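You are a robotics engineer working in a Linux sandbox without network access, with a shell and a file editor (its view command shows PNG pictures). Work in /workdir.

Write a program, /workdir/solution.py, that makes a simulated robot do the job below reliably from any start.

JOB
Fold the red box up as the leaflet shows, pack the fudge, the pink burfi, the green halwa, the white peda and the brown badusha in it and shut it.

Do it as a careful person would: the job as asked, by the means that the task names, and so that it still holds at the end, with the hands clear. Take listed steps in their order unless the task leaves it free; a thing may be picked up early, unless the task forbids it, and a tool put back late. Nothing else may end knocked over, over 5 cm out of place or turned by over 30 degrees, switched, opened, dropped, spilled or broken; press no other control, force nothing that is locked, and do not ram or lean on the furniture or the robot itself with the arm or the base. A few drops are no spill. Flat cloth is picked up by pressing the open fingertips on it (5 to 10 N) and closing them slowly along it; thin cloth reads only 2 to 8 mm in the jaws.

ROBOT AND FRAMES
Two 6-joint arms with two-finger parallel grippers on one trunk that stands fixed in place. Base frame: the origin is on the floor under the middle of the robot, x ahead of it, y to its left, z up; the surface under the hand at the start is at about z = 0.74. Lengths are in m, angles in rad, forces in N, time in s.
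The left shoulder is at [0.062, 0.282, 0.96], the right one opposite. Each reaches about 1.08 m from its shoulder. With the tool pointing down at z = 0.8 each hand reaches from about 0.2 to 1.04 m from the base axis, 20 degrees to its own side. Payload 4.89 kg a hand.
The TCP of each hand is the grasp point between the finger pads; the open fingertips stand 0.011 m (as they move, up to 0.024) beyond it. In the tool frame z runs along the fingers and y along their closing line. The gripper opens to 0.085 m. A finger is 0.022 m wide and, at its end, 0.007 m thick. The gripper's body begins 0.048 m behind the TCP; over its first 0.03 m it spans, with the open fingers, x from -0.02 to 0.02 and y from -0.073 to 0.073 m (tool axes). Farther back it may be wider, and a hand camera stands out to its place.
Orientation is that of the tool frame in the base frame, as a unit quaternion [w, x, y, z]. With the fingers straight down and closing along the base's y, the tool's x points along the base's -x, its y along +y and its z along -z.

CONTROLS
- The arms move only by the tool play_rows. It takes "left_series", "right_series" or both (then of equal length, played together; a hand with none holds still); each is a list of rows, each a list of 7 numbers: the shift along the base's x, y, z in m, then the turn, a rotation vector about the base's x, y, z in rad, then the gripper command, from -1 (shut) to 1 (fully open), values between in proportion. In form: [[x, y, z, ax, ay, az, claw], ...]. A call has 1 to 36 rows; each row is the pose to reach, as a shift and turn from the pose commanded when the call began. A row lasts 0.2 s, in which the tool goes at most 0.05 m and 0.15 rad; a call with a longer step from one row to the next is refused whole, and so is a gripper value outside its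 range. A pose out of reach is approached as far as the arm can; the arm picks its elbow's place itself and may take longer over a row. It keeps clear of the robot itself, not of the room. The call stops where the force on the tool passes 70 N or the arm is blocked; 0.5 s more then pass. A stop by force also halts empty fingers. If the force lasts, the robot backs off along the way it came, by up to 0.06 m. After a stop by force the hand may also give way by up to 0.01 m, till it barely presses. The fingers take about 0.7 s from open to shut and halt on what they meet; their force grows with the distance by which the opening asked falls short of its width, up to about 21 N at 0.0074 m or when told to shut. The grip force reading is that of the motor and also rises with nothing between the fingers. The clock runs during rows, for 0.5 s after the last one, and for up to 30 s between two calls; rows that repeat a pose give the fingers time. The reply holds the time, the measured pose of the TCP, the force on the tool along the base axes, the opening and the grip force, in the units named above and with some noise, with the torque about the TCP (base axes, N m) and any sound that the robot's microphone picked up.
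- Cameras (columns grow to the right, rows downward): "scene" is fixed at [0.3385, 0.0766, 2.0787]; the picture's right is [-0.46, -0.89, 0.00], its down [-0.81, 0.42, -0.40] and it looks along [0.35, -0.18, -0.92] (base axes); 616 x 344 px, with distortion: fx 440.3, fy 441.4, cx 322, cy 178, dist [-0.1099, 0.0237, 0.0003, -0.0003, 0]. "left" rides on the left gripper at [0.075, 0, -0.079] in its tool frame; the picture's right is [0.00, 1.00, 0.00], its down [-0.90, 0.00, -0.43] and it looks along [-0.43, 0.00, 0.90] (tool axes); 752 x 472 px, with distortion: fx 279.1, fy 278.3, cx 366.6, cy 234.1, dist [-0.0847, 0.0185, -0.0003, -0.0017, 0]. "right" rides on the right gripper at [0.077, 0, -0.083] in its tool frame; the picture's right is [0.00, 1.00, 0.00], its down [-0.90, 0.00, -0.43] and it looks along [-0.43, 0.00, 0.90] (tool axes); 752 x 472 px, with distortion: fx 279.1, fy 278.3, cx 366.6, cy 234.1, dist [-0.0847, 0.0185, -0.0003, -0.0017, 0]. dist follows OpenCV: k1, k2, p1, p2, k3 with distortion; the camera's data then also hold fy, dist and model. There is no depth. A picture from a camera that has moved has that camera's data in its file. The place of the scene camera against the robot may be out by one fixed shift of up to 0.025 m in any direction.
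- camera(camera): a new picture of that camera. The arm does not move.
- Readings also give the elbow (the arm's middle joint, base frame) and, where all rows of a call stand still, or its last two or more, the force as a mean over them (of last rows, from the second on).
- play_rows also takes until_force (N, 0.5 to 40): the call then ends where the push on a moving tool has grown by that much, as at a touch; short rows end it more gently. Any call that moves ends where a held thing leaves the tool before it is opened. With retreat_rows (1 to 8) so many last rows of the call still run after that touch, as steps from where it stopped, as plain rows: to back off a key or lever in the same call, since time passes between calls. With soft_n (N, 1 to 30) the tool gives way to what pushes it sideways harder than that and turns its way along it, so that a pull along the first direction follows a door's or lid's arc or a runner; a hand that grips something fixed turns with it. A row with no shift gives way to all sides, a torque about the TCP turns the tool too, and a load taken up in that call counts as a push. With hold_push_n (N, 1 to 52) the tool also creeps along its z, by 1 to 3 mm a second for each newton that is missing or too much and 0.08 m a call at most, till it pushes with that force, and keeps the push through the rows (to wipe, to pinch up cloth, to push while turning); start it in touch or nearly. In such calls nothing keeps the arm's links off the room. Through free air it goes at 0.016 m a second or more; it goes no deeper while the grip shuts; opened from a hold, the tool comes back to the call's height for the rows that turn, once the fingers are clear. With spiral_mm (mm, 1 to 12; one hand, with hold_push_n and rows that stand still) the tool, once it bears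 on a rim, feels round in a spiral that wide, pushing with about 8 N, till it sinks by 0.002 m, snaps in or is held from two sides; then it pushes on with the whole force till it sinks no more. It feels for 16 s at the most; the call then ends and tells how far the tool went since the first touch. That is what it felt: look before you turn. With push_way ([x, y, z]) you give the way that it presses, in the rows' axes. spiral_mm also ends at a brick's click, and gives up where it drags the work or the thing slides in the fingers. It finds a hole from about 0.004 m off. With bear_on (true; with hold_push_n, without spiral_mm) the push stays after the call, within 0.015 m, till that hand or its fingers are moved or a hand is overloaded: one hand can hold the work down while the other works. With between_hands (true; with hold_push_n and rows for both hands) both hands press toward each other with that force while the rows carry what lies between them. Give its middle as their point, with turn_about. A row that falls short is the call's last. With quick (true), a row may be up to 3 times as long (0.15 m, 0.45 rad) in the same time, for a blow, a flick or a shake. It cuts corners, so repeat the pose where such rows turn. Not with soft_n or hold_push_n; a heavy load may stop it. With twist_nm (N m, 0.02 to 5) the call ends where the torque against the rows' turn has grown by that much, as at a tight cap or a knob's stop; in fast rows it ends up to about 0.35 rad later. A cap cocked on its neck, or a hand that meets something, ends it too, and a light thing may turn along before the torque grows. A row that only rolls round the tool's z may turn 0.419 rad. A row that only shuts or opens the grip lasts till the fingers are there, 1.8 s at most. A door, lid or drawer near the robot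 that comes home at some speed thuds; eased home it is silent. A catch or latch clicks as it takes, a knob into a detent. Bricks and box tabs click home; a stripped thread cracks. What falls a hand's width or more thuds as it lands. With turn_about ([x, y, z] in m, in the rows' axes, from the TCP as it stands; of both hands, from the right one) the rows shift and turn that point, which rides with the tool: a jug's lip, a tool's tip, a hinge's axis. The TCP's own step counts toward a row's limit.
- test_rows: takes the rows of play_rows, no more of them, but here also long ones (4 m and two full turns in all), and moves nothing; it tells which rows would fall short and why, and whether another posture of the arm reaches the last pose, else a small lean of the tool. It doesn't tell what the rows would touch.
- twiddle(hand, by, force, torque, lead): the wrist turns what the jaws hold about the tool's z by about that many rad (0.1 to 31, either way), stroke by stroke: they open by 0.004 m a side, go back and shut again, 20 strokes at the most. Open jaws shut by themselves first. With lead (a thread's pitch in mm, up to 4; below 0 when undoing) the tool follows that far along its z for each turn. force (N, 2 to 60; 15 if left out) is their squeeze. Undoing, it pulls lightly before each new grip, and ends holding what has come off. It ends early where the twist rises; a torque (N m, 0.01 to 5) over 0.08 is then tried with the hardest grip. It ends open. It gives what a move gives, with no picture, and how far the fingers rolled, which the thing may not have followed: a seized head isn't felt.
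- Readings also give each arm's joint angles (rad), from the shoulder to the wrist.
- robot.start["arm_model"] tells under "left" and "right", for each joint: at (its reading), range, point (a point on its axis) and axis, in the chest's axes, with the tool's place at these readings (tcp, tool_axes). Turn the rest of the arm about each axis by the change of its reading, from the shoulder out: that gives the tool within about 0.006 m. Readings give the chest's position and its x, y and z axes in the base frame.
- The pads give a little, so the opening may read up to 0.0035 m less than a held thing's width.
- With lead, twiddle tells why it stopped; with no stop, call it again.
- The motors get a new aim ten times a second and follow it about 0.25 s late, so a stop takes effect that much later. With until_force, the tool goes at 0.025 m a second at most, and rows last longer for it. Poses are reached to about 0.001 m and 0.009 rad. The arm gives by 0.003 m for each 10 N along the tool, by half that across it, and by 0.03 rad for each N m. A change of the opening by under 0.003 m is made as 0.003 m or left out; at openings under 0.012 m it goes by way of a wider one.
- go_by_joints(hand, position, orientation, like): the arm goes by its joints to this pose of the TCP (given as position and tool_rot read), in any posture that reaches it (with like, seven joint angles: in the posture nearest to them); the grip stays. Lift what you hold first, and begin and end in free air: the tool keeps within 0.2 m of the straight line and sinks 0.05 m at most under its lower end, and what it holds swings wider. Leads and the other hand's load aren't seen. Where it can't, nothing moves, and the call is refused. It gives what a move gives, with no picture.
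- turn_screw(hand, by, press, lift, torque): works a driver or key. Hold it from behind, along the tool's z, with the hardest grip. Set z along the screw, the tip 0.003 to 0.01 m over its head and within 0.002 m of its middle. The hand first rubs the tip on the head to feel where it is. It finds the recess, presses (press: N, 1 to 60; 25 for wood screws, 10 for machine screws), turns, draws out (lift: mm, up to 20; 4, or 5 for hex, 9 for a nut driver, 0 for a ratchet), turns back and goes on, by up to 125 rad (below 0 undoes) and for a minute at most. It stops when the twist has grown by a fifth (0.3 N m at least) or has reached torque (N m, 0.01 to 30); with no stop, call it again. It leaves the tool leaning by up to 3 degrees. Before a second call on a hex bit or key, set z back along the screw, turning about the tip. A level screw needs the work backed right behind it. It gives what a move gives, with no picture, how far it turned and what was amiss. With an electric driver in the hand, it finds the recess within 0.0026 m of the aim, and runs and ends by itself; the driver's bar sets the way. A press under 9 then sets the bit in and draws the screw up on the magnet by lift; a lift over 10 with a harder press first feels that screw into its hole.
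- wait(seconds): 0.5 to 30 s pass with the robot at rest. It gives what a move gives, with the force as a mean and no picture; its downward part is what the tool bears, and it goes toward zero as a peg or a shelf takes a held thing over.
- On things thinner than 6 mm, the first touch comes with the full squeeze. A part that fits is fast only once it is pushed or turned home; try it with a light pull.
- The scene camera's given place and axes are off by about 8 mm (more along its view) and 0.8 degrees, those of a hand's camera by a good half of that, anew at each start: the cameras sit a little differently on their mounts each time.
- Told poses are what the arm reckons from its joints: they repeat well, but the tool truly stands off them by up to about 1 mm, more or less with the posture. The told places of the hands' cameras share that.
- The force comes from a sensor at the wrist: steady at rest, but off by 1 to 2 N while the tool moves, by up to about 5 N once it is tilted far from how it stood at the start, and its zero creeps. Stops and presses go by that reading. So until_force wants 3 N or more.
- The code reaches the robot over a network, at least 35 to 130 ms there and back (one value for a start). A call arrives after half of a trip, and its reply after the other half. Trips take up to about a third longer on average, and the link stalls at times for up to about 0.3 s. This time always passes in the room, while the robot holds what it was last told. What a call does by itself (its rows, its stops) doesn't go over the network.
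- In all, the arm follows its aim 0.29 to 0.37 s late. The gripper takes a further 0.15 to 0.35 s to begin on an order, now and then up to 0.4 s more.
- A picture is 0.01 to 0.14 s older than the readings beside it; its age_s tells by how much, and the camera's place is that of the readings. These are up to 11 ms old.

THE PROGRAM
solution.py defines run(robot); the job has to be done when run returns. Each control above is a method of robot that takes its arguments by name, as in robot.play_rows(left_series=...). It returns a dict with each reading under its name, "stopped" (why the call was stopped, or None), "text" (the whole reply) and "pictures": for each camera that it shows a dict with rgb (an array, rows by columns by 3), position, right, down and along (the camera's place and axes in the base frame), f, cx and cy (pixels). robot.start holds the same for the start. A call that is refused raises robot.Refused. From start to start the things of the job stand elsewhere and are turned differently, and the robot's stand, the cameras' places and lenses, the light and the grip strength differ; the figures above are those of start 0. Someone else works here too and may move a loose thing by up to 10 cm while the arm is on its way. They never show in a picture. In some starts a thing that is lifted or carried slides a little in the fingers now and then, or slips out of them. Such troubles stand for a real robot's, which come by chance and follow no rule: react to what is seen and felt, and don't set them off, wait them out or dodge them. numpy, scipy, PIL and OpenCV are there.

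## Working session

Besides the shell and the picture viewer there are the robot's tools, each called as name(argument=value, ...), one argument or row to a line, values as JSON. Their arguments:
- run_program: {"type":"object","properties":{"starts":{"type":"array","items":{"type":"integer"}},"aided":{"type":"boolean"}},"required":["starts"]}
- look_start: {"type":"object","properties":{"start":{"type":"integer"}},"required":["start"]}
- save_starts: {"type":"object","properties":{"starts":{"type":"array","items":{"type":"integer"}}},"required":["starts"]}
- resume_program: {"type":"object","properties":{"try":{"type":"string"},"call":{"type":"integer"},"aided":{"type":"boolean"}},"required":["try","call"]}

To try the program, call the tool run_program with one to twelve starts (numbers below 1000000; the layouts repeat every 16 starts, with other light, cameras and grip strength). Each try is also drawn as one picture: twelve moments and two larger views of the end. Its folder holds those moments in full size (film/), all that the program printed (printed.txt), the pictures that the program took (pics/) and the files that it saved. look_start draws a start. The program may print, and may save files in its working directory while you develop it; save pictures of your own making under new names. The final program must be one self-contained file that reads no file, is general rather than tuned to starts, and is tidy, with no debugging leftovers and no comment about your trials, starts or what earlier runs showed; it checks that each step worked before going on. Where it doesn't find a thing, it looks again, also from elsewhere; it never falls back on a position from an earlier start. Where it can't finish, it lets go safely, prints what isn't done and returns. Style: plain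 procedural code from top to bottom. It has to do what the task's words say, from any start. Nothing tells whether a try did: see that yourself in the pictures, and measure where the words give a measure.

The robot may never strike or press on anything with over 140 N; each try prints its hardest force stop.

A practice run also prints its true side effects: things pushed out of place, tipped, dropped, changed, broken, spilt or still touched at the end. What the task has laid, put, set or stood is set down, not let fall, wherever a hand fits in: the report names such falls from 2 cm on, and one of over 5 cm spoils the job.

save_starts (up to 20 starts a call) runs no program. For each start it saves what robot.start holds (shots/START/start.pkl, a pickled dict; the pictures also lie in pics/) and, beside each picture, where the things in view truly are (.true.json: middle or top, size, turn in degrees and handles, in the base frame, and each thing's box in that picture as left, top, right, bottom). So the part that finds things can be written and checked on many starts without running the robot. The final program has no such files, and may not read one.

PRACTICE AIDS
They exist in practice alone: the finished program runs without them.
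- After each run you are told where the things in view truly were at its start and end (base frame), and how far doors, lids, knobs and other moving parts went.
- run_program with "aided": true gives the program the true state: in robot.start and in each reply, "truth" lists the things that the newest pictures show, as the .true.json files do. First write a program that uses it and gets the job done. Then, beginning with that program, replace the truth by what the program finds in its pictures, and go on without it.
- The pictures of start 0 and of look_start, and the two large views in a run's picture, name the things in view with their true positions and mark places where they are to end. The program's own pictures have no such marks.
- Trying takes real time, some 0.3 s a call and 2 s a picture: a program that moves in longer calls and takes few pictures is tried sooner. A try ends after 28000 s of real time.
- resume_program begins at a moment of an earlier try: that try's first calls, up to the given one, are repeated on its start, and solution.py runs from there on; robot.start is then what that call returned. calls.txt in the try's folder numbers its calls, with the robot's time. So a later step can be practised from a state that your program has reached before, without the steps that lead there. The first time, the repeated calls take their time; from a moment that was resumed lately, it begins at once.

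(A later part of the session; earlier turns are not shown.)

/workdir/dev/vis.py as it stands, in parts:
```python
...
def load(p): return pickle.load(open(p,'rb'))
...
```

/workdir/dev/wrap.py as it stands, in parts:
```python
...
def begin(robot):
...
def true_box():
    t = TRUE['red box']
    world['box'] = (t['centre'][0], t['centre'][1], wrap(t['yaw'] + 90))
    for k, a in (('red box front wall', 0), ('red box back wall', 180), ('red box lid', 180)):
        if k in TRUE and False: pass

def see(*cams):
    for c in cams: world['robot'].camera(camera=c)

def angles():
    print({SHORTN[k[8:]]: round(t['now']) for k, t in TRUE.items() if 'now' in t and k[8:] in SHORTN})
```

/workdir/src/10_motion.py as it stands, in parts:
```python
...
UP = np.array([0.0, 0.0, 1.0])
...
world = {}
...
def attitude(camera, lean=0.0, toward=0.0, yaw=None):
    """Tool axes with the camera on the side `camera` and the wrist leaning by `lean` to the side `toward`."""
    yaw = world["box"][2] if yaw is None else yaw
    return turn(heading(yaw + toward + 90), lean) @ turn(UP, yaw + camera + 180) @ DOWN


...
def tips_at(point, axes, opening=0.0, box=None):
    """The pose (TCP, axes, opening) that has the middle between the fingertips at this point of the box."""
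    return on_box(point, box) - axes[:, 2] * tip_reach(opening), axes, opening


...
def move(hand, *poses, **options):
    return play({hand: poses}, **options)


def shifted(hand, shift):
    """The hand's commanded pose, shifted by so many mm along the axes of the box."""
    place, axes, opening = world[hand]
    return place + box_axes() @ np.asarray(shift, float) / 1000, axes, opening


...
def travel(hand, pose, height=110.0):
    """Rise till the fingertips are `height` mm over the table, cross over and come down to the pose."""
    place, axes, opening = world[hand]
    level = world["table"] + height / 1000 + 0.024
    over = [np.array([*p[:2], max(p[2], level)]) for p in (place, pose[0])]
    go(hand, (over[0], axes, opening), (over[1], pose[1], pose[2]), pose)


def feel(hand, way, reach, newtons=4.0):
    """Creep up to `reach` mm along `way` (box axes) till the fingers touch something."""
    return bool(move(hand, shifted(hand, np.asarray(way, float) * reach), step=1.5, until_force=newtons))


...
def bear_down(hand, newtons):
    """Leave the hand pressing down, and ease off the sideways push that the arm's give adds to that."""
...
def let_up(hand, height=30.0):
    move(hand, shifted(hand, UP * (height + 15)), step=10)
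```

```bash
cd /workdir && cat src/10_motion.py
```

```text
"""Fold the sweet box as its leaflet shows, pack the five sweets in it and shut it.

Places on the box are given in its own frame, in mm: u runs from the front wall (-) to the lid (+),
v across it (+ away from the robot) and z up from the table. Azimuths are degrees from u toward v.
"""
import cv2
import numpy as np
from scipy.optimize import least_squares
from scipy.spatial.transform import Rotation

HANDS = ("left", "right")
UP = np.array([0.0, 0.0, 1.0])
DOWN = np.diag([-1.0, 1.0, -1.0])
TABLE_Z = 0.74
FULL_OPEN = 85.0

world = {}


class Trouble(Exception):
    """A step that did not work and cannot be put right."""


# ---------------------------------------------------------------- geometry

def sin(degrees):
    return np.sin(np.radians(degrees))


def cos(degrees):
    return np.cos(np.radians(degrees))


def heading(azimuth):
    return np.array([cos(azimuth), sin(azimuth), 0.0])


def turn(axis, degrees):
    return Rotation.from_rotvec(np.radians(degrees) * np.asarray(axis, float)).as_matrix()


def turn_between(start, end):
    return Rotation.from_matrix(end @ start.T).as_rotvec()


def wrap(degrees, period=360.0):
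    return (degrees + period / 2) % period - period / 2


def box_axes():
    return turn(UP, world["box"][2])


def on_box(point, box=None):
    """The base-frame place of a point given in mm in the frame of the box, which stands at (x, y, yaw)."""
    x, y, yaw = world["box"] if box is None else box
    return np.array([x, y, world["table"]]) + np.asarray(point, float) @ turn(UP, yaw).T / 1000


def in_box(place):
    return (np.asarray(place) - on_box([0, 0, 0])) @ box_axes() * 1000


def nudge_box(shift):
    world["box"] = (*on_box(shift)[:2], world["box"][2])


def attitude(camera, lean=0.0, toward=0.0, yaw=None):
    """Tool axes with the camera on the side `camera` and the wrist leaning by `lean` to the side `toward`."""
    yaw = world["box"][2] if yaw is None else yaw
    return turn(heading(yaw + toward + 90), lean) @ turn(UP, yaw + camera + 180) @ DOWN


def tip_reach(opening):
    """How far the fingertips stand beyond the TCP, in m, at this opening in mm."""
    return np.interp(opening, [0, 20, 42.5, 65, 85], [0.024, 0.0236, 0.0217, 0.0174, 0.011])


def tip_drop(axes):
    """How far, in mm, the lowest corner of the shut fingertips lies under their middle when the tool leans."""
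    return 6 * abs(axes[2, 0]) + 6.5 * abs(axes[2, 1]) + 5 * (1 - np.sqrt(1 - axes[2, 0] ** 2))


def tips_at(point, axes, opening=0.0, box=None):
    """The pose (TCP, axes, opening) that has the middle between the fingertips at this point of the box."""
    return on_box(point, box) - axes[:, 2] * tip_reach(opening), axes, opening


# ---------------------------------------------------------------- moving the arms

def measured(hand):
    reply = world["reply"]
    w, x, y, z = reply[hand + "_tool_rot"]
    return np.array(reply[hand + "_position"]), Rotation.from_quat([x, y, z, w]).as_matrix()


def tips(hand):
    """Where the fingertips are, in the frame of the box."""
    place, axes = measured(hand)
    return in_box(place + axes[:, 2] * tip_reach(opening_of(hand)))


def opening_of(hand):
    return world["reply"][hand + "_grip_width"] * 1000


def force(hand):
    return np.array(world["reply"][hand + "_ft_force"])


def resync(hand):
    """Take the measured pose for the commanded one, where the two have come apart."""
    place, axes = measured(hand)
    aim, aim_axes, opening = world[hand]
    if np.linalg.norm(turn_between(axes, aim_axes)) < 0.02:
        axes = aim_axes
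    world[hand] = (place if np.linalg.norm(place - aim) > 0.0012 else aim, axes, opening)


def play(routes, step=40.0, swing=7.5, loaded=False, **options):
    """Lead each hand of `routes` through its poses, in rows of at most `step` mm and `swing` degrees.

    `loaded` says that the hands end up bearing on something. Returns why the move was stopped, or None.
    """
    rows = {hand: [] for hand in routes}
    last = {hand: world[hand] for hand in routes}
    for index in range(max(len(route) for route in routes.values())):
        goal = {hand: route[min(index, len(route) - 1)] for hand, route in routes.items()}
        shift = {hand: goal[hand][0] - last[hand][0] for hand in routes}
        spin = {hand: turn_between(last[hand][1], goal[hand][1]) for hand in routes}
        need = [max(np.linalg.norm(shift[hand]) * 1000 / step, np.degrees(np.linalg.norm(spin[hand])) / swing)
                for hand in routes]
        count = max(1, int(np.ceil(max(need) - 1e-6)))
        for hand in routes:
            for part in np.arange(1, count + 1) / count:
                rows[hand].append((last[hand][0] + shift[hand] * part,
                                   Rotation.from_rotvec(spin[hand] * part).as_matrix() @ last[hand][1], goal[hand][2]))
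        last = goal
    for first in range(0, len(next(iter(rows.values()))), 36):
        series = {}
        for hand in routes:
            place, axes, _ = world[hand]
            batch = rows[hand][first:first + 36]
            series[hand + "_series"] = [[*map(float, p - place), *map(float, turn_between(axes, a)),
                                         float(np.clip(2 * o / FULL_OPEN - 1, -1, 1))] for p, a, o in batch]
            world[hand] = batch[-1]
        world["reply"] = reply = world["robot"].play_rows(**series, **options)
        world["heard"] += reply["text"]
        for hand in routes:
            if reply["stopped"] or not loaded or "hold_push_n" in options:
                resync(hand)
        if reply["stopped"]:
            return reply["stopped"]
    return None


def move(hand, *poses, **options):
    return play({hand: poses}, **options)


def shifted(hand, shift):
    """The hand's commanded pose, shifted by so many mm along the axes of the box."""
    place, axes, opening = world[hand]
    return place + box_axes() @ np.asarray(shift, float) / 1000, axes, opening


def go(hand, *poses, **options):
    """A move through free air that has to arrive."""
    stopped = move(hand, *poses, **options)
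    if not stopped and np.linalg.norm(measured(hand)[0] - poses[-1][0]) > 0.0012:
        stopped = move(hand, poses[-1])
    if stopped or np.linalg.norm(measured(hand)[0] - poses[-1][0]) > 0.004:
        raise Trouble(f"the {hand} hand did not get to its place ({stopped or 'out of reach'})")


def travel(hand, pose, height=110.0):
    """Rise till the fingertips are `height` mm over the table, cross over and come down to the pose."""
    place, axes, opening = world[hand]
    level = world["table"] + height / 1000 + 0.024
    over = [np.array([*p[:2], max(p[2], level)]) for p in (place, pose[0])]
    go(hand, (over[0], axes, opening), (over[1], pose[1], pose[2]), pose)


def feel(hand, way, reach, newtons=4.0):
    """Creep up to `reach` mm along `way` (box axes) till the fingers touch something."""
    return bool(move(hand, shifted(hand, np.asarray(way, float) * reach), step=1.5, until_force=newtons))


def push_way(way):
    return [float(part) for part in box_axes() @ np.asarray(way, float)]


def bear_down(hand, newtons):
    """Leave the hand pressing down, and ease off the sideways push that the arm's give adds to that."""
    options = dict(hold_push_n=newtons, push_way=push_way(-UP), bear_on=True)
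    move(hand, *[world[hand]] * 6, **options)
    sideways = box_axes().T @ force(hand) * [1, 1, 0]
    if np.linalg.norm(sideways) > 3:
        eased = shifted(hand, sideways * 0.25)
        move(hand, *[eased] * 4, **options)


def press_down(hand, spot, axes, newtons=45.0):
    """Set the shut fingers on the card at `spot` and leave them pressing on it."""
    travel(hand, tips_at([*spot, 9 + tip_drop(axes)], axes))
    if not feel(hand, -UP, 14):
        raise Trouble("no card under the holding hand")
    bear_down(hand, newtons)


def let_up(hand, height=30.0):
    move(hand, shifted(hand, UP * (height + 15)), step=10)
```

```bash
cd /workdir && cat src/30_fold.py && cat dev/wrap.py && cat dev/exp.py && cat mk.sh lg && ls src dev runs
```

```text
# ---------------------------------------------------------------- folding

SHUT = -1


def slide_blank(goal):
    """Drag the flat blank to the pose `goal` with one hand pressing on each end."""
    spots = {"left": [-110, 0], "right": [200, 0]}
    axes = {"left": attitude(-90, 25, 135 + 90, -90), "right": attitude(-90, 10, -90, -90)}
    for hand in HANDS:
        travel(hand, tips_at([*spots[hand], 14], axes[hand]))
        if not feel(hand, -UP, 16):
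            raise Trouble("no card under the sliding hand")
    start = np.array(world["box"])
    change = np.array([goal[0] - start[0], goal[1] - start[1], wrap(goal[2] - start[2])])
    count = int(max(np.hypot(*change[:2]) / 0.02, abs(change[2]) / 4)) + 1
    routes = {}
    for hand in HANDS:
        place, spot = world[hand][0], [*spots[hand], 0]
        routes[hand] = [world[hand]] * 3 + [(place + on_box(spot, start + change * part) - on_box(spot), axes[hand], 0.0)
                                            for part in np.arange(1, count + 1) / count]
    play(routes, step=12, hold_push_n=7, push_way=push_way(-UP))
    play({hand: [shifted(hand, UP * 40)] for hand in HANDS}, step=10)
    world["box"] = tuple(goal)


def raise_edge(hand, hinge, out, length, axes, top=45.0, newtons=16.0):
    """Bend a flat flap up by `top` degrees by the friction of the fingers' back, pressed against its edge.

    The flap's crease runs through `hinge` (u, v), and it lies `length` mm from there toward the azimuth `out`.
    """
    hinge, way = np.array([*hinge, 0.0]), heading(out)
    travel(hand, tips_at(hinge + way * (length + 14) + UP * (6 + tip_drop(axes)), axes))
    if not feel(hand, -UP, 14, 3):
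        raise Trouble("no table beside the flap")
    if not feel(hand, -way, 16, 3):
        raise Trouble("no edge where the flap should end")
    move(hand, *[world[hand]] * 4, hold_push_n=newtons, push_way=push_way(-way))
    angles = np.linspace(0, top, int(top / 10) + 2)
    for low, high in zip(angles, angles[1:]):
        middle = (low + high) / 2
        chord = (UP * cos(middle) - way * sin(middle)) * length * np.radians(high - low)
        move(hand, shifted(hand, chord), step=np.linalg.norm(chord) / 4, hold_push_n=newtons,
             push_way=push_way(-way * cos(middle) - UP * sin(middle)))
    move(hand, shifted(hand, way * (length * (1 - cos(top)) + 20)), step=8)


def over_fold(hand, hinge, out, length, axes, end):
    """Sweep a raised flap over with the narrow side of the fingers, so far that it springs back to upright."""
    hinge, way = np.array([*hinge, 1.5]), heading(out)
    outside = hinge + way * (length + 23)
    go(hand, tips_at(outside + UP * 30, axes), tips_at(outside + UP * 1.5, axes))
    if not feel(hand, -way, 28, 3):
        raise Trouble("the flap did not come up")
    nudge_box(way * ((tips(hand) - hinge) @ way - 11 - length * cos(20)))
    route = []
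    for angle in np.arange(20, 90, 7):
        across = length * cos(angle) + 11 - np.interp(angle, [20, 60], [2.0, -1.0])
        route.append(hinge + way * across + UP * max(1.5, length * sin(angle) - np.interp(angle, [20, 50], [15, 10])))
    for angle in np.linspace(90, end, 11):
        radius = length - 9
        corner = way * (radius * cos(angle) + 6.5 * sin(angle)) + UP * (radius * sin(angle) - 6.5 * cos(angle))
        route.append(hinge + corner + way * 6 - UP * 5)
    move(hand, *[tips_at(point, axes) for point in route], step=8, loaded=True)
    back = route[:-12:-2] + [route[-11] + way * 25]
    move(hand, *[tips_at(point, axes) for point in back], tips_at(back[-1] + UP * 40, axes), step=12)


def fold_ear(end, side, axes, reach=145.0):
    """Sweep the ear at this end (-1 front, 1 back) of this side (-1 near, 1 far) round into the box."""
    hinge = np.array([78.5 * end, 76.5 * side, 20.0])
    route = [hinge + 40 * np.array([end * cos(angle), -side * sin(angle), 0]) for angle in np.linspace(-85, reach, 17)]
    travel("right", tips_at(route[0], axes), 85)
    move("right", *[tips_at(point, axes) for point in route], step=10, loaded=True)
    back = route[-2:7:-2]
    move("right", *[tips_at(point, axes) for point in back], tips_at(back[-1] + UP * 55, axes), step=15)


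def fold_sides():
    press_down("left", (-50, 0), attitude(-90, 35, 200))
    for side in (-1, 1):
        raise_edge("right", (10, 76.5 * side), 90 * side, 51, attitude(0))
        over_fold("right", (55, 76.5 * side), 90 * side, 51, attitude(-90), 158)


def fold_ears():
    for side in (-1, 1):
        fold_ear(1, side, attitude(-90))
    for side in (1, -1):
        let_up("left")
        press_down("left", (-170, -45 * side), attitude(-90, 25, 195), 35)
        fold_ear(-1, side, attitude(0))
    let_up("left")


def rolling_axes(lean):
    """The left hand over the front wall: its jaws lie across the wall, and it leans by `lean` to the front."""
    return turn(box_axes()[:, 1], -lean) @ attitude(-90, 24, -90)


def rolling_pose(wall, top, inner, lean, slack, lever=31.0):
    """The pose in which one finger bears on the inner wall, when the front wall, the wall top and the inner wall
    have risen by these angles from the table. The other finger stands `slack` mm outside the front wall."""
    def ray(angle):
        return np.array([-cos(angle), 0, sin(angle)])

    hinge = np.array([-81.9, 0, 1.5])
    creases = np.cumsum([hinge + 50.9 * ray(wall), 6.9 * ray(top)], axis=0)
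    normal, outward, across, shank = ray(inner - 90), ray(wall - 90), ray(180 - lean), ray(90 - lean)
    corners = [across * a + shank * b for a, b in ((0, 0), (6.5, 0), (13, 6.5))]
    pad = creases[1] + lever * ray(inner) + normal * (1.5 - min(normal @ corner for corner in corners))
    snug = max(*((pad - creases) @ across + 2), ((pad - hinge) @ outward - 2) / (across @ outward))
    opening = 0.0 if slack < 0 else float(np.clip(snug + slack, 0, 48))
    axes = rolling_axes(lean)
    return tips_at(pad - across * opening / 2 + UP * tip_drop(rolling_axes(0)), axes, opening)


def staged(stages):
    stages = np.array(stages, float)
    return [rolling_pose(*[np.interp(at, range(len(stages)), column) for column in stages.T])
            for at in np.arange(0, len(stages) - 0.9, 0.5)]


def raise_front():
    route = staged([(6, 14, 60, 30, SHUT), (25, 36, 88, 28, SHUT), (50, 61, 113, 25, SHUT), (72, 83, 135, 20, SHUT),
                    (86, 97, 149, 20, SHUT)])
    return [tips_at([-187, 0, 9], rolling_axes(30))] + route + route[-3:1:-2]


def roll_front():
    """Stand the front wall up, roll the inner wall over the ears and pinch it home."""
    return staged([(40, 42, 68, 30, 30), (55, 65, 112, 30, 25), (75, 86, 140, 30, 20), (89, 101, 160, 30, 16),
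                   (91, 104, 180, 30, 7), (91, 104, 195, 27, 2), (91, 105, 212, 20, 0), (90, 110, 232, 10, 0),
                   (90, 140, 252, 4, 0), (90, 180, 270, 0, 0)])


def hold_sides_upright():
    """Press both back ears down with the open right hand, which pulls the sides upright and holds the box."""
    travel("right", tips_at([84, 0, 70], attitude(0), FULL_OPEN))
    if not feel("right", -UP, 32, 7):
        raise Trouble("no back ears under the holding hand")
    bear_down("right", 18)


# ================= development wrapper =================
import pickle, sys
np.set_printoptions(suppress=True, linewidth=200)
TRUE = {}
SHORTN = {'right side': 'RS', 'left side': 'LS', 'right front ear': 'RFE', 'left front ear': 'LFE', 'right back ear': 'RBE', 'left back ear': 'LBE',
          'front wall': 'FW', 'wall top': 'WT', 'inner wall': 'IW', 'back wall': 'BW', 'lid': 'LID', 'lid flap': 'FLAP', 'right lid wing': 'RW', 'left lid wing': 'LW'}
LOG = []
class Spy:
    def __init__(s, robot):
        s.r = robot; s.start = robot.start; s.Refused = robot.Refused; s.n = 0; s.shown = {}
        s.take(robot.start)
    def take(s, r):
        for t in r.get('truth', []): TRUE[t['name']] = t
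    def __getattr__(s, name):
        f = getattr(s.r, name)
        def call(**kw):
            r = f(**kw); s.n += 1; s.take(r)
            fr = sys._getframe(1); names = []
            while fr and fr.f_code.co_name != 'run':
                if fr.f_code.co_name not in ('play', 'move', 'go', '<listcomp>'): names.append(fr.f_code.co_name)
                fr = fr.f_back
            line = '%d t%.0f %s ' % (s.n, r.get('clock', 0), '<'.join(names[:2]))
            if name == 'camera':
                pickle.dump(dict(pic=r['pictures'][kw['camera']], truth=r.get('truth'), box=world.get('box'), reply={k: v for k, v in world['reply'].items() if k not in ('pictures', 'truth')}, by=names), open('c%03d.pkl' % s.n, 'wb'))
                line += 'CAM ' + kw['camera'] + ' '
            elif 'box' in world:
                for h in HANDS:
                    if h + '_series' in kw or name == 'wait':
                        w, x, y, z = r[h + '_tool_rot']; A = Rotation.from_quat([x, y, z, w]).as_matrix()
                        p = in_box(np.array(r[h + '_position']) + A[:, 2] * tip_reach(r[h + '_grip_width'] * 1000))
                        line += '%s(%.1f %.1f %.1f) F(%.1f %.1f %.1f) ' % (h[0], *p, *(box_axes().T @ r[h + '_ft_force']))
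                        if r[h + '_grip_width'] > 0.001: line += 'w%.1f g%.1f ' % (r[h + '_grip_width'] * 1000, r[h + '_finger_force'])
            for t in r.get('truth', []):
                if t['name'] == 'red box' and 'box' in world: v = '(%.0f %.0f %.0f y%.0f t%.0f)' % (*in_box(t['centre']), wrap(t['yaw'] + 90 - world['box'][2]), t['tilt']); k = 'box'
                elif 'now' in t: v = '%d' % round(t['now']); k = SHORTN.get(t['name'][8:], t['name'])
                else: continue
                if s.shown.get(k, '0') != v: line += '%s=%s ' % (k, v); s.shown[k] = v
            extra = [l for l in r['text'].split('\n') if not l.startswith(('left_', 'right_', 'chest', 'clock', 'truth', 'pictures', 'taken')) and 'joints allow' not in l]
            line += ' '.join(extra).replace('the force on the tool changed by as much as was asked; the commanded pose now lies on the row\'s line, as far along as the tool got', 'touch').replace('stopped in row', 'STOP')[:170]
            LOG.append(line); open('log.txt', 'a').write(line + '\n')
            return r
        return call

def begin(robot):
    robot = Spy(robot)
    world.update(robot=robot, reply=robot.start, table=TABLE_Z, heard='')
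    if 'left_position' not in robot.start: world['reply'] = robot.wait(seconds=0.5)
    for hand in HANDS:
        o = opening_of(hand)
        world[hand] = (*measured(hand), 0.0 if o < 2 else min(o, 85.0))
    return robot

def true_box():
    t = TRUE['red box']
    world['box'] = (t['centre'][0], t['centre'][1], wrap(t['yaw'] + 90))
    for k, a in (('red box front wall', 0), ('red box back wall', 180), ('red box lid', 180)):
        if k in TRUE and False: pass

def see(*cams):
    for c in cams: world['robot'].camera(camera=c)

def angles():
    print({SHORTN[k[8:]]: round(t['now']) for k, t in TRUE.items() if 'now' in t and k[8:] in SHORTN})

def run(robot):
    begin(robot); true_box()
    for pose in raise_front(): move('left', pose, step=8, loaded=True)
    route = roll_front()
    go('left', shifted('left', [-25, 0, 0]), route[0])
    let_up('right'); see('right'); true_box()
    hold_sides_upright()
    see('left')
    for k, pose in enumerate(route[1:]):
        move('left', pose, step=8, loaded=True)
        if k in (9, 15): see('left')
    move('left', (*world['left'][:2], 0.0), loaded=True)
    see('left')
    angles()
#!/bin/bash
cd /workdir
if [ "$1" = final ]; then cat src/*.py > solution.py; else cat src/*.py dev/wrap.py dev/exp.py > solution.py; fi
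python3 -m py_compile solution.py && wc -l solution.py
#!/bin/bash
# lg [from [to]] : log of the newest run
d=$(ls -d /workdir/runs/* | tail -1); sed -n "${1:-1},${2:-\$}p" $d/log.txt
dev:
base.py
e1.py
exp.py
sheet.py
vis.py
wrap.py

runs:
002_start3
003_start3
004_start3
005_start3
006_start3
007_start3
008_start3
009_start3
010_start3
011_start3
012_start3
013_start3
014_start3
015_start3
016_start3
017_start3
018_start3
019_start3
020_start3
021_start3
022_start3
023_start3
024_start3
025_start3
026_start3
027_start3

src:
10_motion.py
30_fold.py
```

```bash
cd /workdir && ./lg 18 && tail -3 runs/027_start3/calls.txt && ls runs/027_start3 runs/027_start3/film && cat dev/sheet.py dev/vis.py && python3 -c "
import json
d=json.load(open('shots/3/pics/000_scene.true.json'))
for t in (d if isinstance(d,list) else d['things'] if 'things' in d else d.values()): print(t)
"
```

```text
18 t240 feel<hold_sides_upright r(84.2 -0.4 46.4) F(0.7 -0.9 4.1) w87.6 g0.0 box=(0 0 1 y0 t0) FW=42 RFE=80 RS=84 STOP 22 (right hand): touch
19 t242 bear_down<hold_sides_upright r(84.4 -0.1 37.7) F(0.9 -5.1 11.9) w88.0 g0.0 box=(0 1 1 y0 t0) RFE=88 RS=92 LS=92 
20 t244 bear_down<hold_sides_upright r(84.1 0.1 37.2) F(0.8 -2.4 17.3) w88.0 g0.1 
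21 t0 see CAM left 
22 t245  l(-148.9 3.9 66.6) F(-2.2 0.2 2.0) w44.9 g0.0 box=(0 1 2 y0 t0) FW=55 RFE=89 LFE=89 
23 t247  l(-127.8 3.9 71.0) F(-2.4 -0.0 2.9) w47.5 g0.0 IW=29 WT=3 FW=68 
24 t248  l(-110.4 4.0 71.9) F(-2.9 -0.2 2.8) w47.5 g0.1 IW=31 WT=4 FW=79 
25 t249  l(-93.8 4.1 70.1) F(-3.8 0.9 3.3) w47.5 g0.1 WT=5 IW=32 FW=90 RFE=90 LFE=90 
26 t250  l(-83.1 4.7 66.8) F(-4.6 0.5 4.6) w48.4 g0.1 box=(0 1 1 y0 t0) WT=10 IW=43 
27 t252  l(-74.1 4.6 63.7) F(-4.8 1.9 6.0) w49.3 g0.1 WT=13 IW=52 
28 t253  l(-70.6 4.9 58.8) F(-3.8 1.3 7.2) w49.5 g0.3 WT=18 IW=59 
29 t254  l(-68.6 4.8 54.7) F(-4.1 1.9 7.2) w49.5 g0.6 WT=21 IW=65 
30 t255  l(-67.2 4.4 51.9) F(-4.1 1.4 7.0) w46.4 g0.4 WT=22 IW=73 
31 t257  l(-66.9 4.1 48.3) F(-3.1 -0.6 7.3) w42.0 g1.2 WT=23 IW=83 
32 t0 see CAM left 
33 t259  l(-66.1 4.6 44.9) F(-1.8 0.6 5.3) w37.6 g0.9 WT=21 IW=90 
34 t260  l(-67.2 4.5 42.7) F(-2.0 1.0 5.8) w34.3 g2.2 WT=20 IW=98 
35 t262  l(-68.4 4.4 39.5) F(-1.6 1.8 5.6) w30.4 g2.2 IW=110 
36 t264  l(-71.0 4.2 36.8) F(-1.2 0.0 5.0) w25.5 g1.5 IW=121 FW=89 
37 t265  l(-72.0 4.0 33.9) F(-2.0 1.5 5.8) w22.9 g2.4 WT=18 IW=130 
38 t267  l(-72.9 3.7 31.6) F(1.8 0.7 5.5) w19.1 g1.9 IW=137 FW=90 
39 t0 see CAM left 
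40 t269  l(-73.7 3.8 30.5) F(3.5 0.8 9.0) w17.6 g5.8 WT=24 IW=135 
41 t270  l(-75.1 3.9 28.9) F(5.1 0.9 9.7) w14.7 g12.7 WT=34 IW=132 FW=91 
42 t272  l(-76.6 3.7 27.1) F(3.0 0.6 6.9) w11.7 g28.4 WT=45 IW=128 
43 t0 see CAM left WT=46 
126 270.3 s play_rows
127 271.7 s play_rows
128 271.8 s camera
runs/027_start3:
c016.pkl
c021.pkl
c032.pkl
c039.pkl
c043.pkl
calls.txt
film
film.png
log.txt
pics
printed.txt
solution.py

runs/027_start3/film:
00_210s.png
01_210s.png
02_222s.png
03_222s.png
04_235s.png
05_235s.png
06_248s.png
07_248s.png
08_262s.png
09_262s.png
10_272s.png
11_272s.png
import sys,glob,pickle,cv2,numpy as np
d=sorted(glob.glob('/workdir/runs/*'))[-1] if sys.argv[1]=='-' else '/workdir/runs/'+sys.argv[1]
fs=[f'{d}/c{int(n):03d}.pkl' for n in sys.argv[2:]] or sorted(glob.glob(d+'/c*.pkl'))
ims=[]
for f in fs:
    im=pickle.load(open(f,'rb'))['pic']['rgb'][:,:,::-1].copy()
    im=cv2.resize(im,(752,472)); cv2.putText(im,f[-8:-4],(5,20),0,.7,(0,255,255),2); ims.append(im)
if len(ims)%2 and len(ims)>1: ims.append(ims[0]*0)
out=np.vstack([np.hstack(ims[i:i+2]) for i in range(0,len(ims),2)])
cv2.imwrite('/workdir/v/a.png',out)
import cv2, numpy as np, pickle
def load(p): return pickle.load(open(p,'rb'))
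def project(pic, P):
    P=np.asarray(P,float)-np.array(pic['position'])
    z=P@np.array(pic['along']); x=P@np.array(pic['right'])/z; y=P@np.array(pic['down'])/z
    k1,k2,p1,p2,k3=pic['dist']; r2=x*x+y*y; s=1+k1*r2+k2*r2*r2+k3*r2**3
    u=x*s+2*p1*x*y+p2*(r2+2*x*x); v=y*s+p1*(r2+2*y*y)+2*p2*x*y
    return np.stack([pic['f']*u+pic['cx'], pic['fy']*v+pic['cy']],-1)
def ortho(pic,c,yaw,ur,vr,z,res):
    u,v=np.meshgrid(np.arange(*ur,res),np.arange(vr[1],vr[0],-res))
    a=np.array([np.cos(yaw),np.sin(yaw),0]);b=np.array([-np.sin(yaw),np.cos(yaw),0])
    P=np.array([c[0],c[1],z])+u[...,None]*a+v[...,None]*b
    q=project(pic,P).astype(np.float32)
    return cv2.remap(pic['rgb'][:,:,::-1].copy(),q[...,0],q[...,1],cv2.INTER_CUBIC)
{'name': 'red box', 'centre': [0.792, -0.128, 0.741], 'size': [0.153, 0.163, 0.003], 'yaw': -160.0, 'tilt': 0, 'foot_top_z': [0.74, 0.743], 'box': [307, 150, 391, 230]}
{'name': 'fudge', 'centre': [0.74, 0.254, 0.755], 'size': [0.056, 0.03, 0.022], 'yaw': -111.0, 'tilt': 0, 'foot_top_z': [0.744, 0.766], 'box': [186, 212, 212, 230]}
{'name': 'red box inside', 'top': [0.793, -0.13, 0.743], 'size': [0.126, 0.126], 'yaw': -160.0}
{'name': 'pink burfi', 'centre': [0.794, 0.237, 0.754], 'size': [0.036, 0.036, 0.02], 'yaw': -118.0, 'tilt': 0, 'foot_top_z': [0.744, 0.764], 'box': [195, 189, 216, 208]}
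{'name': 'green halwa', 'centre': [0.843, 0.208, 0.754], 'size': [0.046, 0.03, 0.021], 'yaw': -112.0, 'tilt': 0, 'foot_top_z': [0.744, 0.765], 'box': [205, 171, 227, 187]}
{'name': 'white peda', 'centre': [0.896, 0.191, 0.753], 'size': [0.039, 0.039, 0.018], 'yaw': -114.0, 'tilt': 0, 'foot_top_z': [0.744, 0.762], 'box': [214, 150, 230, 165]}
{'name': 'brown badusha', 'centre': [0.945, 0.163, 0.754], 'size': [0.046, 0.046, 0.021], 'yaw': -114.0, 'tilt': 0, 'foot_top_z': [0.744, 0.765], 'box': [223, 130, 241, 148]}
{'name': 'red box right side', 'centre': [0.696, -0.163, 0.741], 'moves': 'turns', 'axis': [-0.34, 0.94, 0.0], 'pivot': [0.72, -0.154, 0.741], 'now': -0.0, 'shut_open': [90.0, 0.0], 'box': [335, 204, 399, 248]}
{'name': 'red box right front ear', 'centre': [0.659, -0.062, 0.741], 'handles': [[0.656, -0.039, 0.741]], 'moves': 'turns', 'axis': [0.94, 0.34, 0.0], 'pivot': [0.669, -0.09, 0.741], 'now': -0.0, 'shut_open': [90.0, 0.0], 'box': [314, 231, 343, 254]}
{'name': 'red box right back ear', 'centre': [0.733, -0.263, 0.741], 'handles': [[0.745, -0.283, 0.741]], 'moves': 'turns', 'axis': [-0.94, -0.34, 0.0], 'pivot': [0.723, -0.237, 0.741], 'now': 0.0, 'shut_open': [90.0, 0.0], 'box': [391, 195, 417, 221]}
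{'name': 'red box front wall', 'centre': [0.755, -0.027, 0.741], 'moves': 'turns', 'axis': [0.94, 0.34, 0.0], 'pivot': [0.764, -0.051, 0.741], 'now': -0.0, 'shut_open': [90.0, 0.0], 'box': [289, 175, 333, 239]}
{'name': 'red box wall top', 'centre': [0.745, 0.0, 0.741], 'moves': 'turns', 'axis': [0.94, 0.34, 0.0], 'pivot': [0.746, -0.004, 0.741], 'now': -0.0, 'shut_open': [90.0, 0.0], 'box': [288, 184, 314, 238]}
```

View /workdir/runs/027_start3/film/11_272s.png

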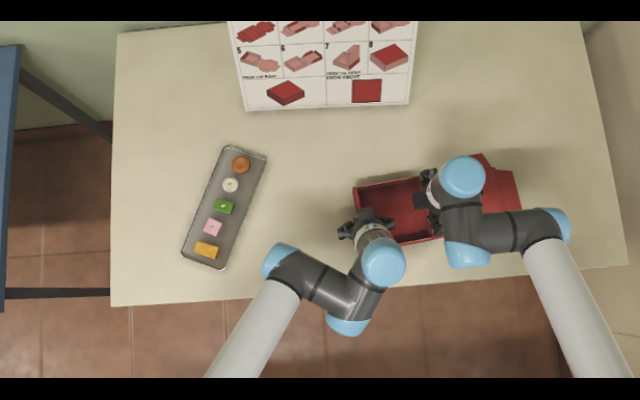

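```bash
cd /workdir && cat > dev/exp.py <<'E'

def run(robot):
    begin(robot); see('left'); true_box()
    world['left'] = (*world['left'][:2], 0.0)
    for k in range(6):
        move('left', shifted('left', [0, 0, -2]), step=2, loaded=True)
        if k % 2: see('left')
    move('left', (*world['left'][:2], 40.0), loaded=True)
    see('left')
    let_up('left', 50); see('left')
    let_up('right', 50); see('right')
    angles()
E
./mk.sh
```

```text
433 solution.py
```

resume_program(
  try="027_start3",
  call=127,
  aided=true,
)

```text
start 3: the program ran to its end; ended at 286 s after 16 calls; force stops 0; side effects: none; picture: runs/028_start3/film.png
truly, at the start (base frame, m): red box middle [0.792, -0.128, 0.741], turned -160.0 degrees; fudge middle [0.74, 0.254, 0.755], turned -111.0 degrees; red box inside top [0.793, -0.13, 0.743], turned -160.0 degrees; pink burfi middle [0.794, 0.237, 0.754], turned -118.0 degrees; green halwa middle [0.843, 0.208, 0.754], turned -112.0 degrees; white peda middle [0.896, 0.191, 0.753], turned -114.0 degrees; brown badusha middle [0.945, 0.163, 0.754], turned -114.0 degrees; red box right side middle [0.696, -0.163, 0.741], turned to -0.0 degrees (shut 90.0, open 0.0); red box right front ear middle [0.659, -0.062, 0.741], turned to -0.0 degrees (shut 90.0, open 0.0); red box right back ear middle [0.733, -0.263, 0.741], turned to 0.0 degrees (shut 90.0, open 0.0); red box front wall middle [0.755, -0.027, 0.741], turned to -0.0 degrees (shut 90.0, open 0.0); red box wall top middle [0.745, 0.0, 0.741], turned to -0.0 degrees (shut 90.0, open 0.0)
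truly, at the end (base frame, m): red box middle [0.789, -0.197, 0.742], turned -174.0 degrees; fudge middle [0.74, 0.254, 0.755], turned -111.0 degrees; red box inside top [0.789, -0.199, 0.743], turned -174.0 degrees; pink burfi middle [0.794, 0.237, 0.754], turned -118.0 degrees; green halwa middle [0.843, 0.208, 0.754], turned -112.0 degrees; white peda middle [0.896, 0.191, 0.753], turned -114.0 degrees; brown badusha middle [0.945, 0.163, 0.754], turned -114.0 degrees; red box inner wall middle [0.78, -0.106, 0.797], turned to 76.1 degrees (shut 90.0, open 0.0); red box wall top middle [0.777, -0.083, 0.784], turned to 31.0 degrees (shut 90.0, open 0.0); red box front wall middle [0.779, -0.099, 0.761], turned to 50.5 degrees (shut 90.0, open 0.0); red box right front ear middle [0.727, -0.12, 0.773], turned to 80.2 degrees (shut 90.0, open 0.0); red box left front ear middle [0.834, -0.109, 0.773], turned to 81.0 degrees (shut 90.0, open 0.0); red box right back ear middle [0.743, -0.285, 0.772], turned to 80.4 degrees (shut 90.0, open 0.0); red box left back ear middle [0.852, -0.275, 0.773], turned to 78.6 degrees (shut 90.0, open 0.0); red box back wall middle [0.8, -0.304, 0.742], turned to 0.0 degrees (shut 90.0, open 0.0); red box right side middle [0.708, -0.205, 0.767], turned to 77.7 degrees (shut 90.0, open 0.0)
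truly, parts that move: red box right side turns from 90 (shut) to 0 (open) degrees: -0 at the start, -0 to 92 on the way, 77.7 at the end; red box right front ear turns from 90 (shut) to 0 (open) degrees: -0 at the start, -0 to 102 on the way, 80.2 at the end; red box right back ear turns from 90 (shut) to 0 (open) degrees: 0 at the start, 0 to 81.2 on the way, 80.4 at the end; red box front wall turns from 90 (shut) to 0 (open) degrees: -0 at the start, -0 to 94.3 on the way, 50.5 at the end; red box wall top turns from 90 (shut) to 0 (open) degrees: -0 at the start, -0 to 58.7 on the way, 31 at the end; red box left back ear turns from 90 (shut) to 0 (open) degrees: 79.4 at the start, 78.5 to 79.4 on the way, 78.6 at the end; red box back wall turns from 90 (shut) to 0 (open) degrees: 0 at the start, 0 to 0.3 on the way, 0 at the end; red box inner wall turns from 90 (shut) to 0 (open) degrees: 25 at the start, 25 to 136.6 on the way, 76.1 at the end
{'WT': 31, 'IW': 76, 'FW': 50, 'RFE': 80, 'BW': 0, 'RBE': 80, 'LBE': 79, 'LFE': 81, 'RS': 78, 'LS': 92}
```

```bash
cd /workdir && ./lg
```

```text
1 t0 see CAM left WT=46 IW=128 FW=91 RFE=90 RBE=81 LBE=79 LFE=90 RS=92 
2 t273  l(-77.5 3.0 26.4) F(-1.0 -2.2 9.5) w9.9 g28.9 box=(0 0 1 y0 t0) WT=52 IW=125 
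3 t274  l(-77.9 3.0 25.9) F(-3.0 -2.2 12.8) w9.2 g28.7 WT=56 IW=123 
4 t0 see CAM left 
5 t275  l(-78.0 2.9 25.7) F(-3.0 -2.7 15.0) w9.2 g29.0 WT=57 IW=122 
6 t276  l(-78.0 3.0 25.6) F(-4.0 -3.4 18.4) w9.2 g29.0 WT=58 IW=121 
7 t0 see CAM left 
8 t277  l(-78.0 3.0 25.5) F(-4.7 -4.1 22.0) w9.2 g28.5 FW=90 RBE=80 
9 t278  l(-78.0 3.0 25.5) F(-5.4 -4.7 25.2) w9.2 g29.0 WT=59 
10 t0 see CAM left 
11 t280  l(-77.6 2.4 27.1) F(-0.0 -0.1 1.6) w40.0 g1.1 WT=44 IW=109 FW=89 LBE=78 
12 t0 see CAM left 
13 t283 let_up l(-78.3 2.7 79.0) F(-0.1 0.4 1.1) w40.0 g0.1 box=(0 0 2 y0 t0) WT=42 LBE=79 IW=102 FW=88 LS=92 
14 t0 see CAM left 
15 t285 let_up r(84.0 -2.6 92.3) F(0.3 -0.3 -0.7) w85.1 g0.0 box=(-0 -1 2 y0 t0) IW=76 WT=31 FW=50 RFE=80 LFE=81 RS=78 
16 t0 see CAM right 
```

```bash
cd /workdir
cat > dev/exp.py <<'E'

def run(robot):
    begin(robot); see('left'); true_box()
    world['left'] = (*world['left'][:2], 0.0)
    move('left', (*world['left'][:2], 15.0), loaded=True)
    move('left', shifted('left', [-2, -8, -14]), step=4, loaded=True)
    move('left', (*world['left'][:2], 0.0), loaded=True)
    see('left')
    let_up('right', 50); see('right')
    axes = attitude(0, 30, 20)
    travel('right', tips_at([-79, 45, 68], axes))
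    see('right', 'scene')
    feel('right', -UP, 14)
    bear_down('right', 25)
    see('right')
    move('left', (*world['left'][:2], 14.0), loaded=True)
    see('right')
    move('left', (*world['left'][:2], 0.0), loaded=True)
    see('right')
    move('left', (*world['left'][:2], 40.0), loaded=True)
    let_up('right', 50); see('right')
    angles()
E
./mk.sh
```

```text
443 solution.py
```

resume_program(
  try="027_start3",
  call=127,
  aided=true,
)

```text
start 3: the program ran to its end; ended at 296 s after 21 calls; force stops 0; side effects: none; picture: runs/029_start3/film.png
truly, at the start (base frame, m): red box middle [0.792, -0.128, 0.741], turned -160.0 degrees; fudge middle [0.74, 0.254, 0.755], turned -111.0 degrees; red box inside top [0.793, -0.13, 0.743], turned -160.0 degrees; pink burfi middle [0.794, 0.237, 0.754], turned -118.0 degrees; green halwa middle [0.843, 0.208, 0.754], turned -112.0 degrees; white peda middle [0.896, 0.191, 0.753], turned -114.0 degrees; brown badusha middle [0.945, 0.163, 0.754], turned -114.0 degrees; red box right side middle [0.696, -0.163, 0.741], turned to -0.0 degrees (shut 90.0, open 0.0); red box right front ear middle [0.659, -0.062, 0.741], turned to -0.0 degrees (shut 90.0, open 0.0); red box right back ear middle [0.733, -0.263, 0.741], turned to 0.0 degrees (shut 90.0, open 0.0); red box front wall middle [0.755, -0.027, 0.741], turned to -0.0 degrees (shut 90.0, open 0.0); red box wall top middle [0.745, 0.0, 0.741], turned to -0.0 degrees (shut 90.0, open 0.0)
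truly, at the end (base frame, m): red box middle [0.787, -0.194, 0.742], turned -174.0 degrees; fudge middle [0.74, 0.254, 0.755], turned -111.0 degrees; red box inside top [0.788, -0.196, 0.743], turned -174.0 degrees; pink burfi middle [0.794, 0.237, 0.754], turned -118.0 degrees; green halwa middle [0.843, 0.208, 0.754], turned -112.0 degrees; white peda middle [0.896, 0.191, 0.753], turned -114.0 degrees; brown badusha middle [0.945, 0.163, 0.754], turned -114.0 degrees; red box inner wall middle [0.779, -0.12, 0.768], turned to 96.8 degrees (shut 90.0, open 0.0); red box front wall middle [0.778, -0.113, 0.767], turned to 89.5 degrees (shut 90.0, open 0.0); red box wall top middle [0.779, -0.116, 0.793], turned to 82.3 degrees (shut 90.0, open 0.0); red box right front ear middle [0.731, -0.121, 0.768], turned to 89.6 degrees (shut 90.0, open 0.0); red box left front ear middle [0.826, -0.111, 0.768], turned to 89.6 degrees (shut 90.0, open 0.0); red box right side middle [0.711, -0.203, 0.767], turned to 88.9 degrees (shut 90.0, open 0.0); red box left side middle [0.864, -0.186, 0.767], turned to 88.9 degrees (shut 90.0, open 0.0); red box right back ear middle [0.748, -0.283, 0.768], turned to 78.6 degrees (shut 90.0, open 0.0); red box left back ear middle [0.846, -0.273, 0.768], turned to 76.1 degrees (shut 90.0, open 0.0)
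truly, parts that move: red box right side turns from 90 (shut) to 0 (open) degrees: -0 at the start, -0 to 91.9 on the way, 88.9 at the end; red box right front ear turns from 90 (shut) to 0 (open) degrees: -0 at the start, -0 to 90.2 on the way, 89.6 at the end; red box right back ear turns from 90 (shut) to 0 (open) degrees: 0 at the start, 0 to 81.2 on the way, 78.6 at the end; red box front wall turns from 90 (shut) to 0 (open) degrees: -0 at the start, -0 to 90.7 on the way, 89.5 at the end; red box wall top turns from 90 (shut) to 0 (open) degrees: -0 at the start, -0 to 82.8 on the way, 82.3 at the end; red box inner wall turns from 90 (shut) to 0 (open) degrees: 128.5 at the start, 96.8 to 128.5 on the way, 96.8 at the end; red box back wall turns from 90 (shut) to 0 (open) degrees: 0 at the start, -0.3 to 0 on the way, -0.3 at the end; red box left back ear turns from 90 (shut) to 0 (open) degrees: 79.3 at the start, 76.1 to 79.3 on the way, 76.1 at the end
{'WT': 82, 'IW': 97, 'FW': 90, 'RFE': 90, 'BW': 0, 'RBE': 79, 'LBE': 76, 'LFE': 90, 'RS': 89, 'LS': 89}
```

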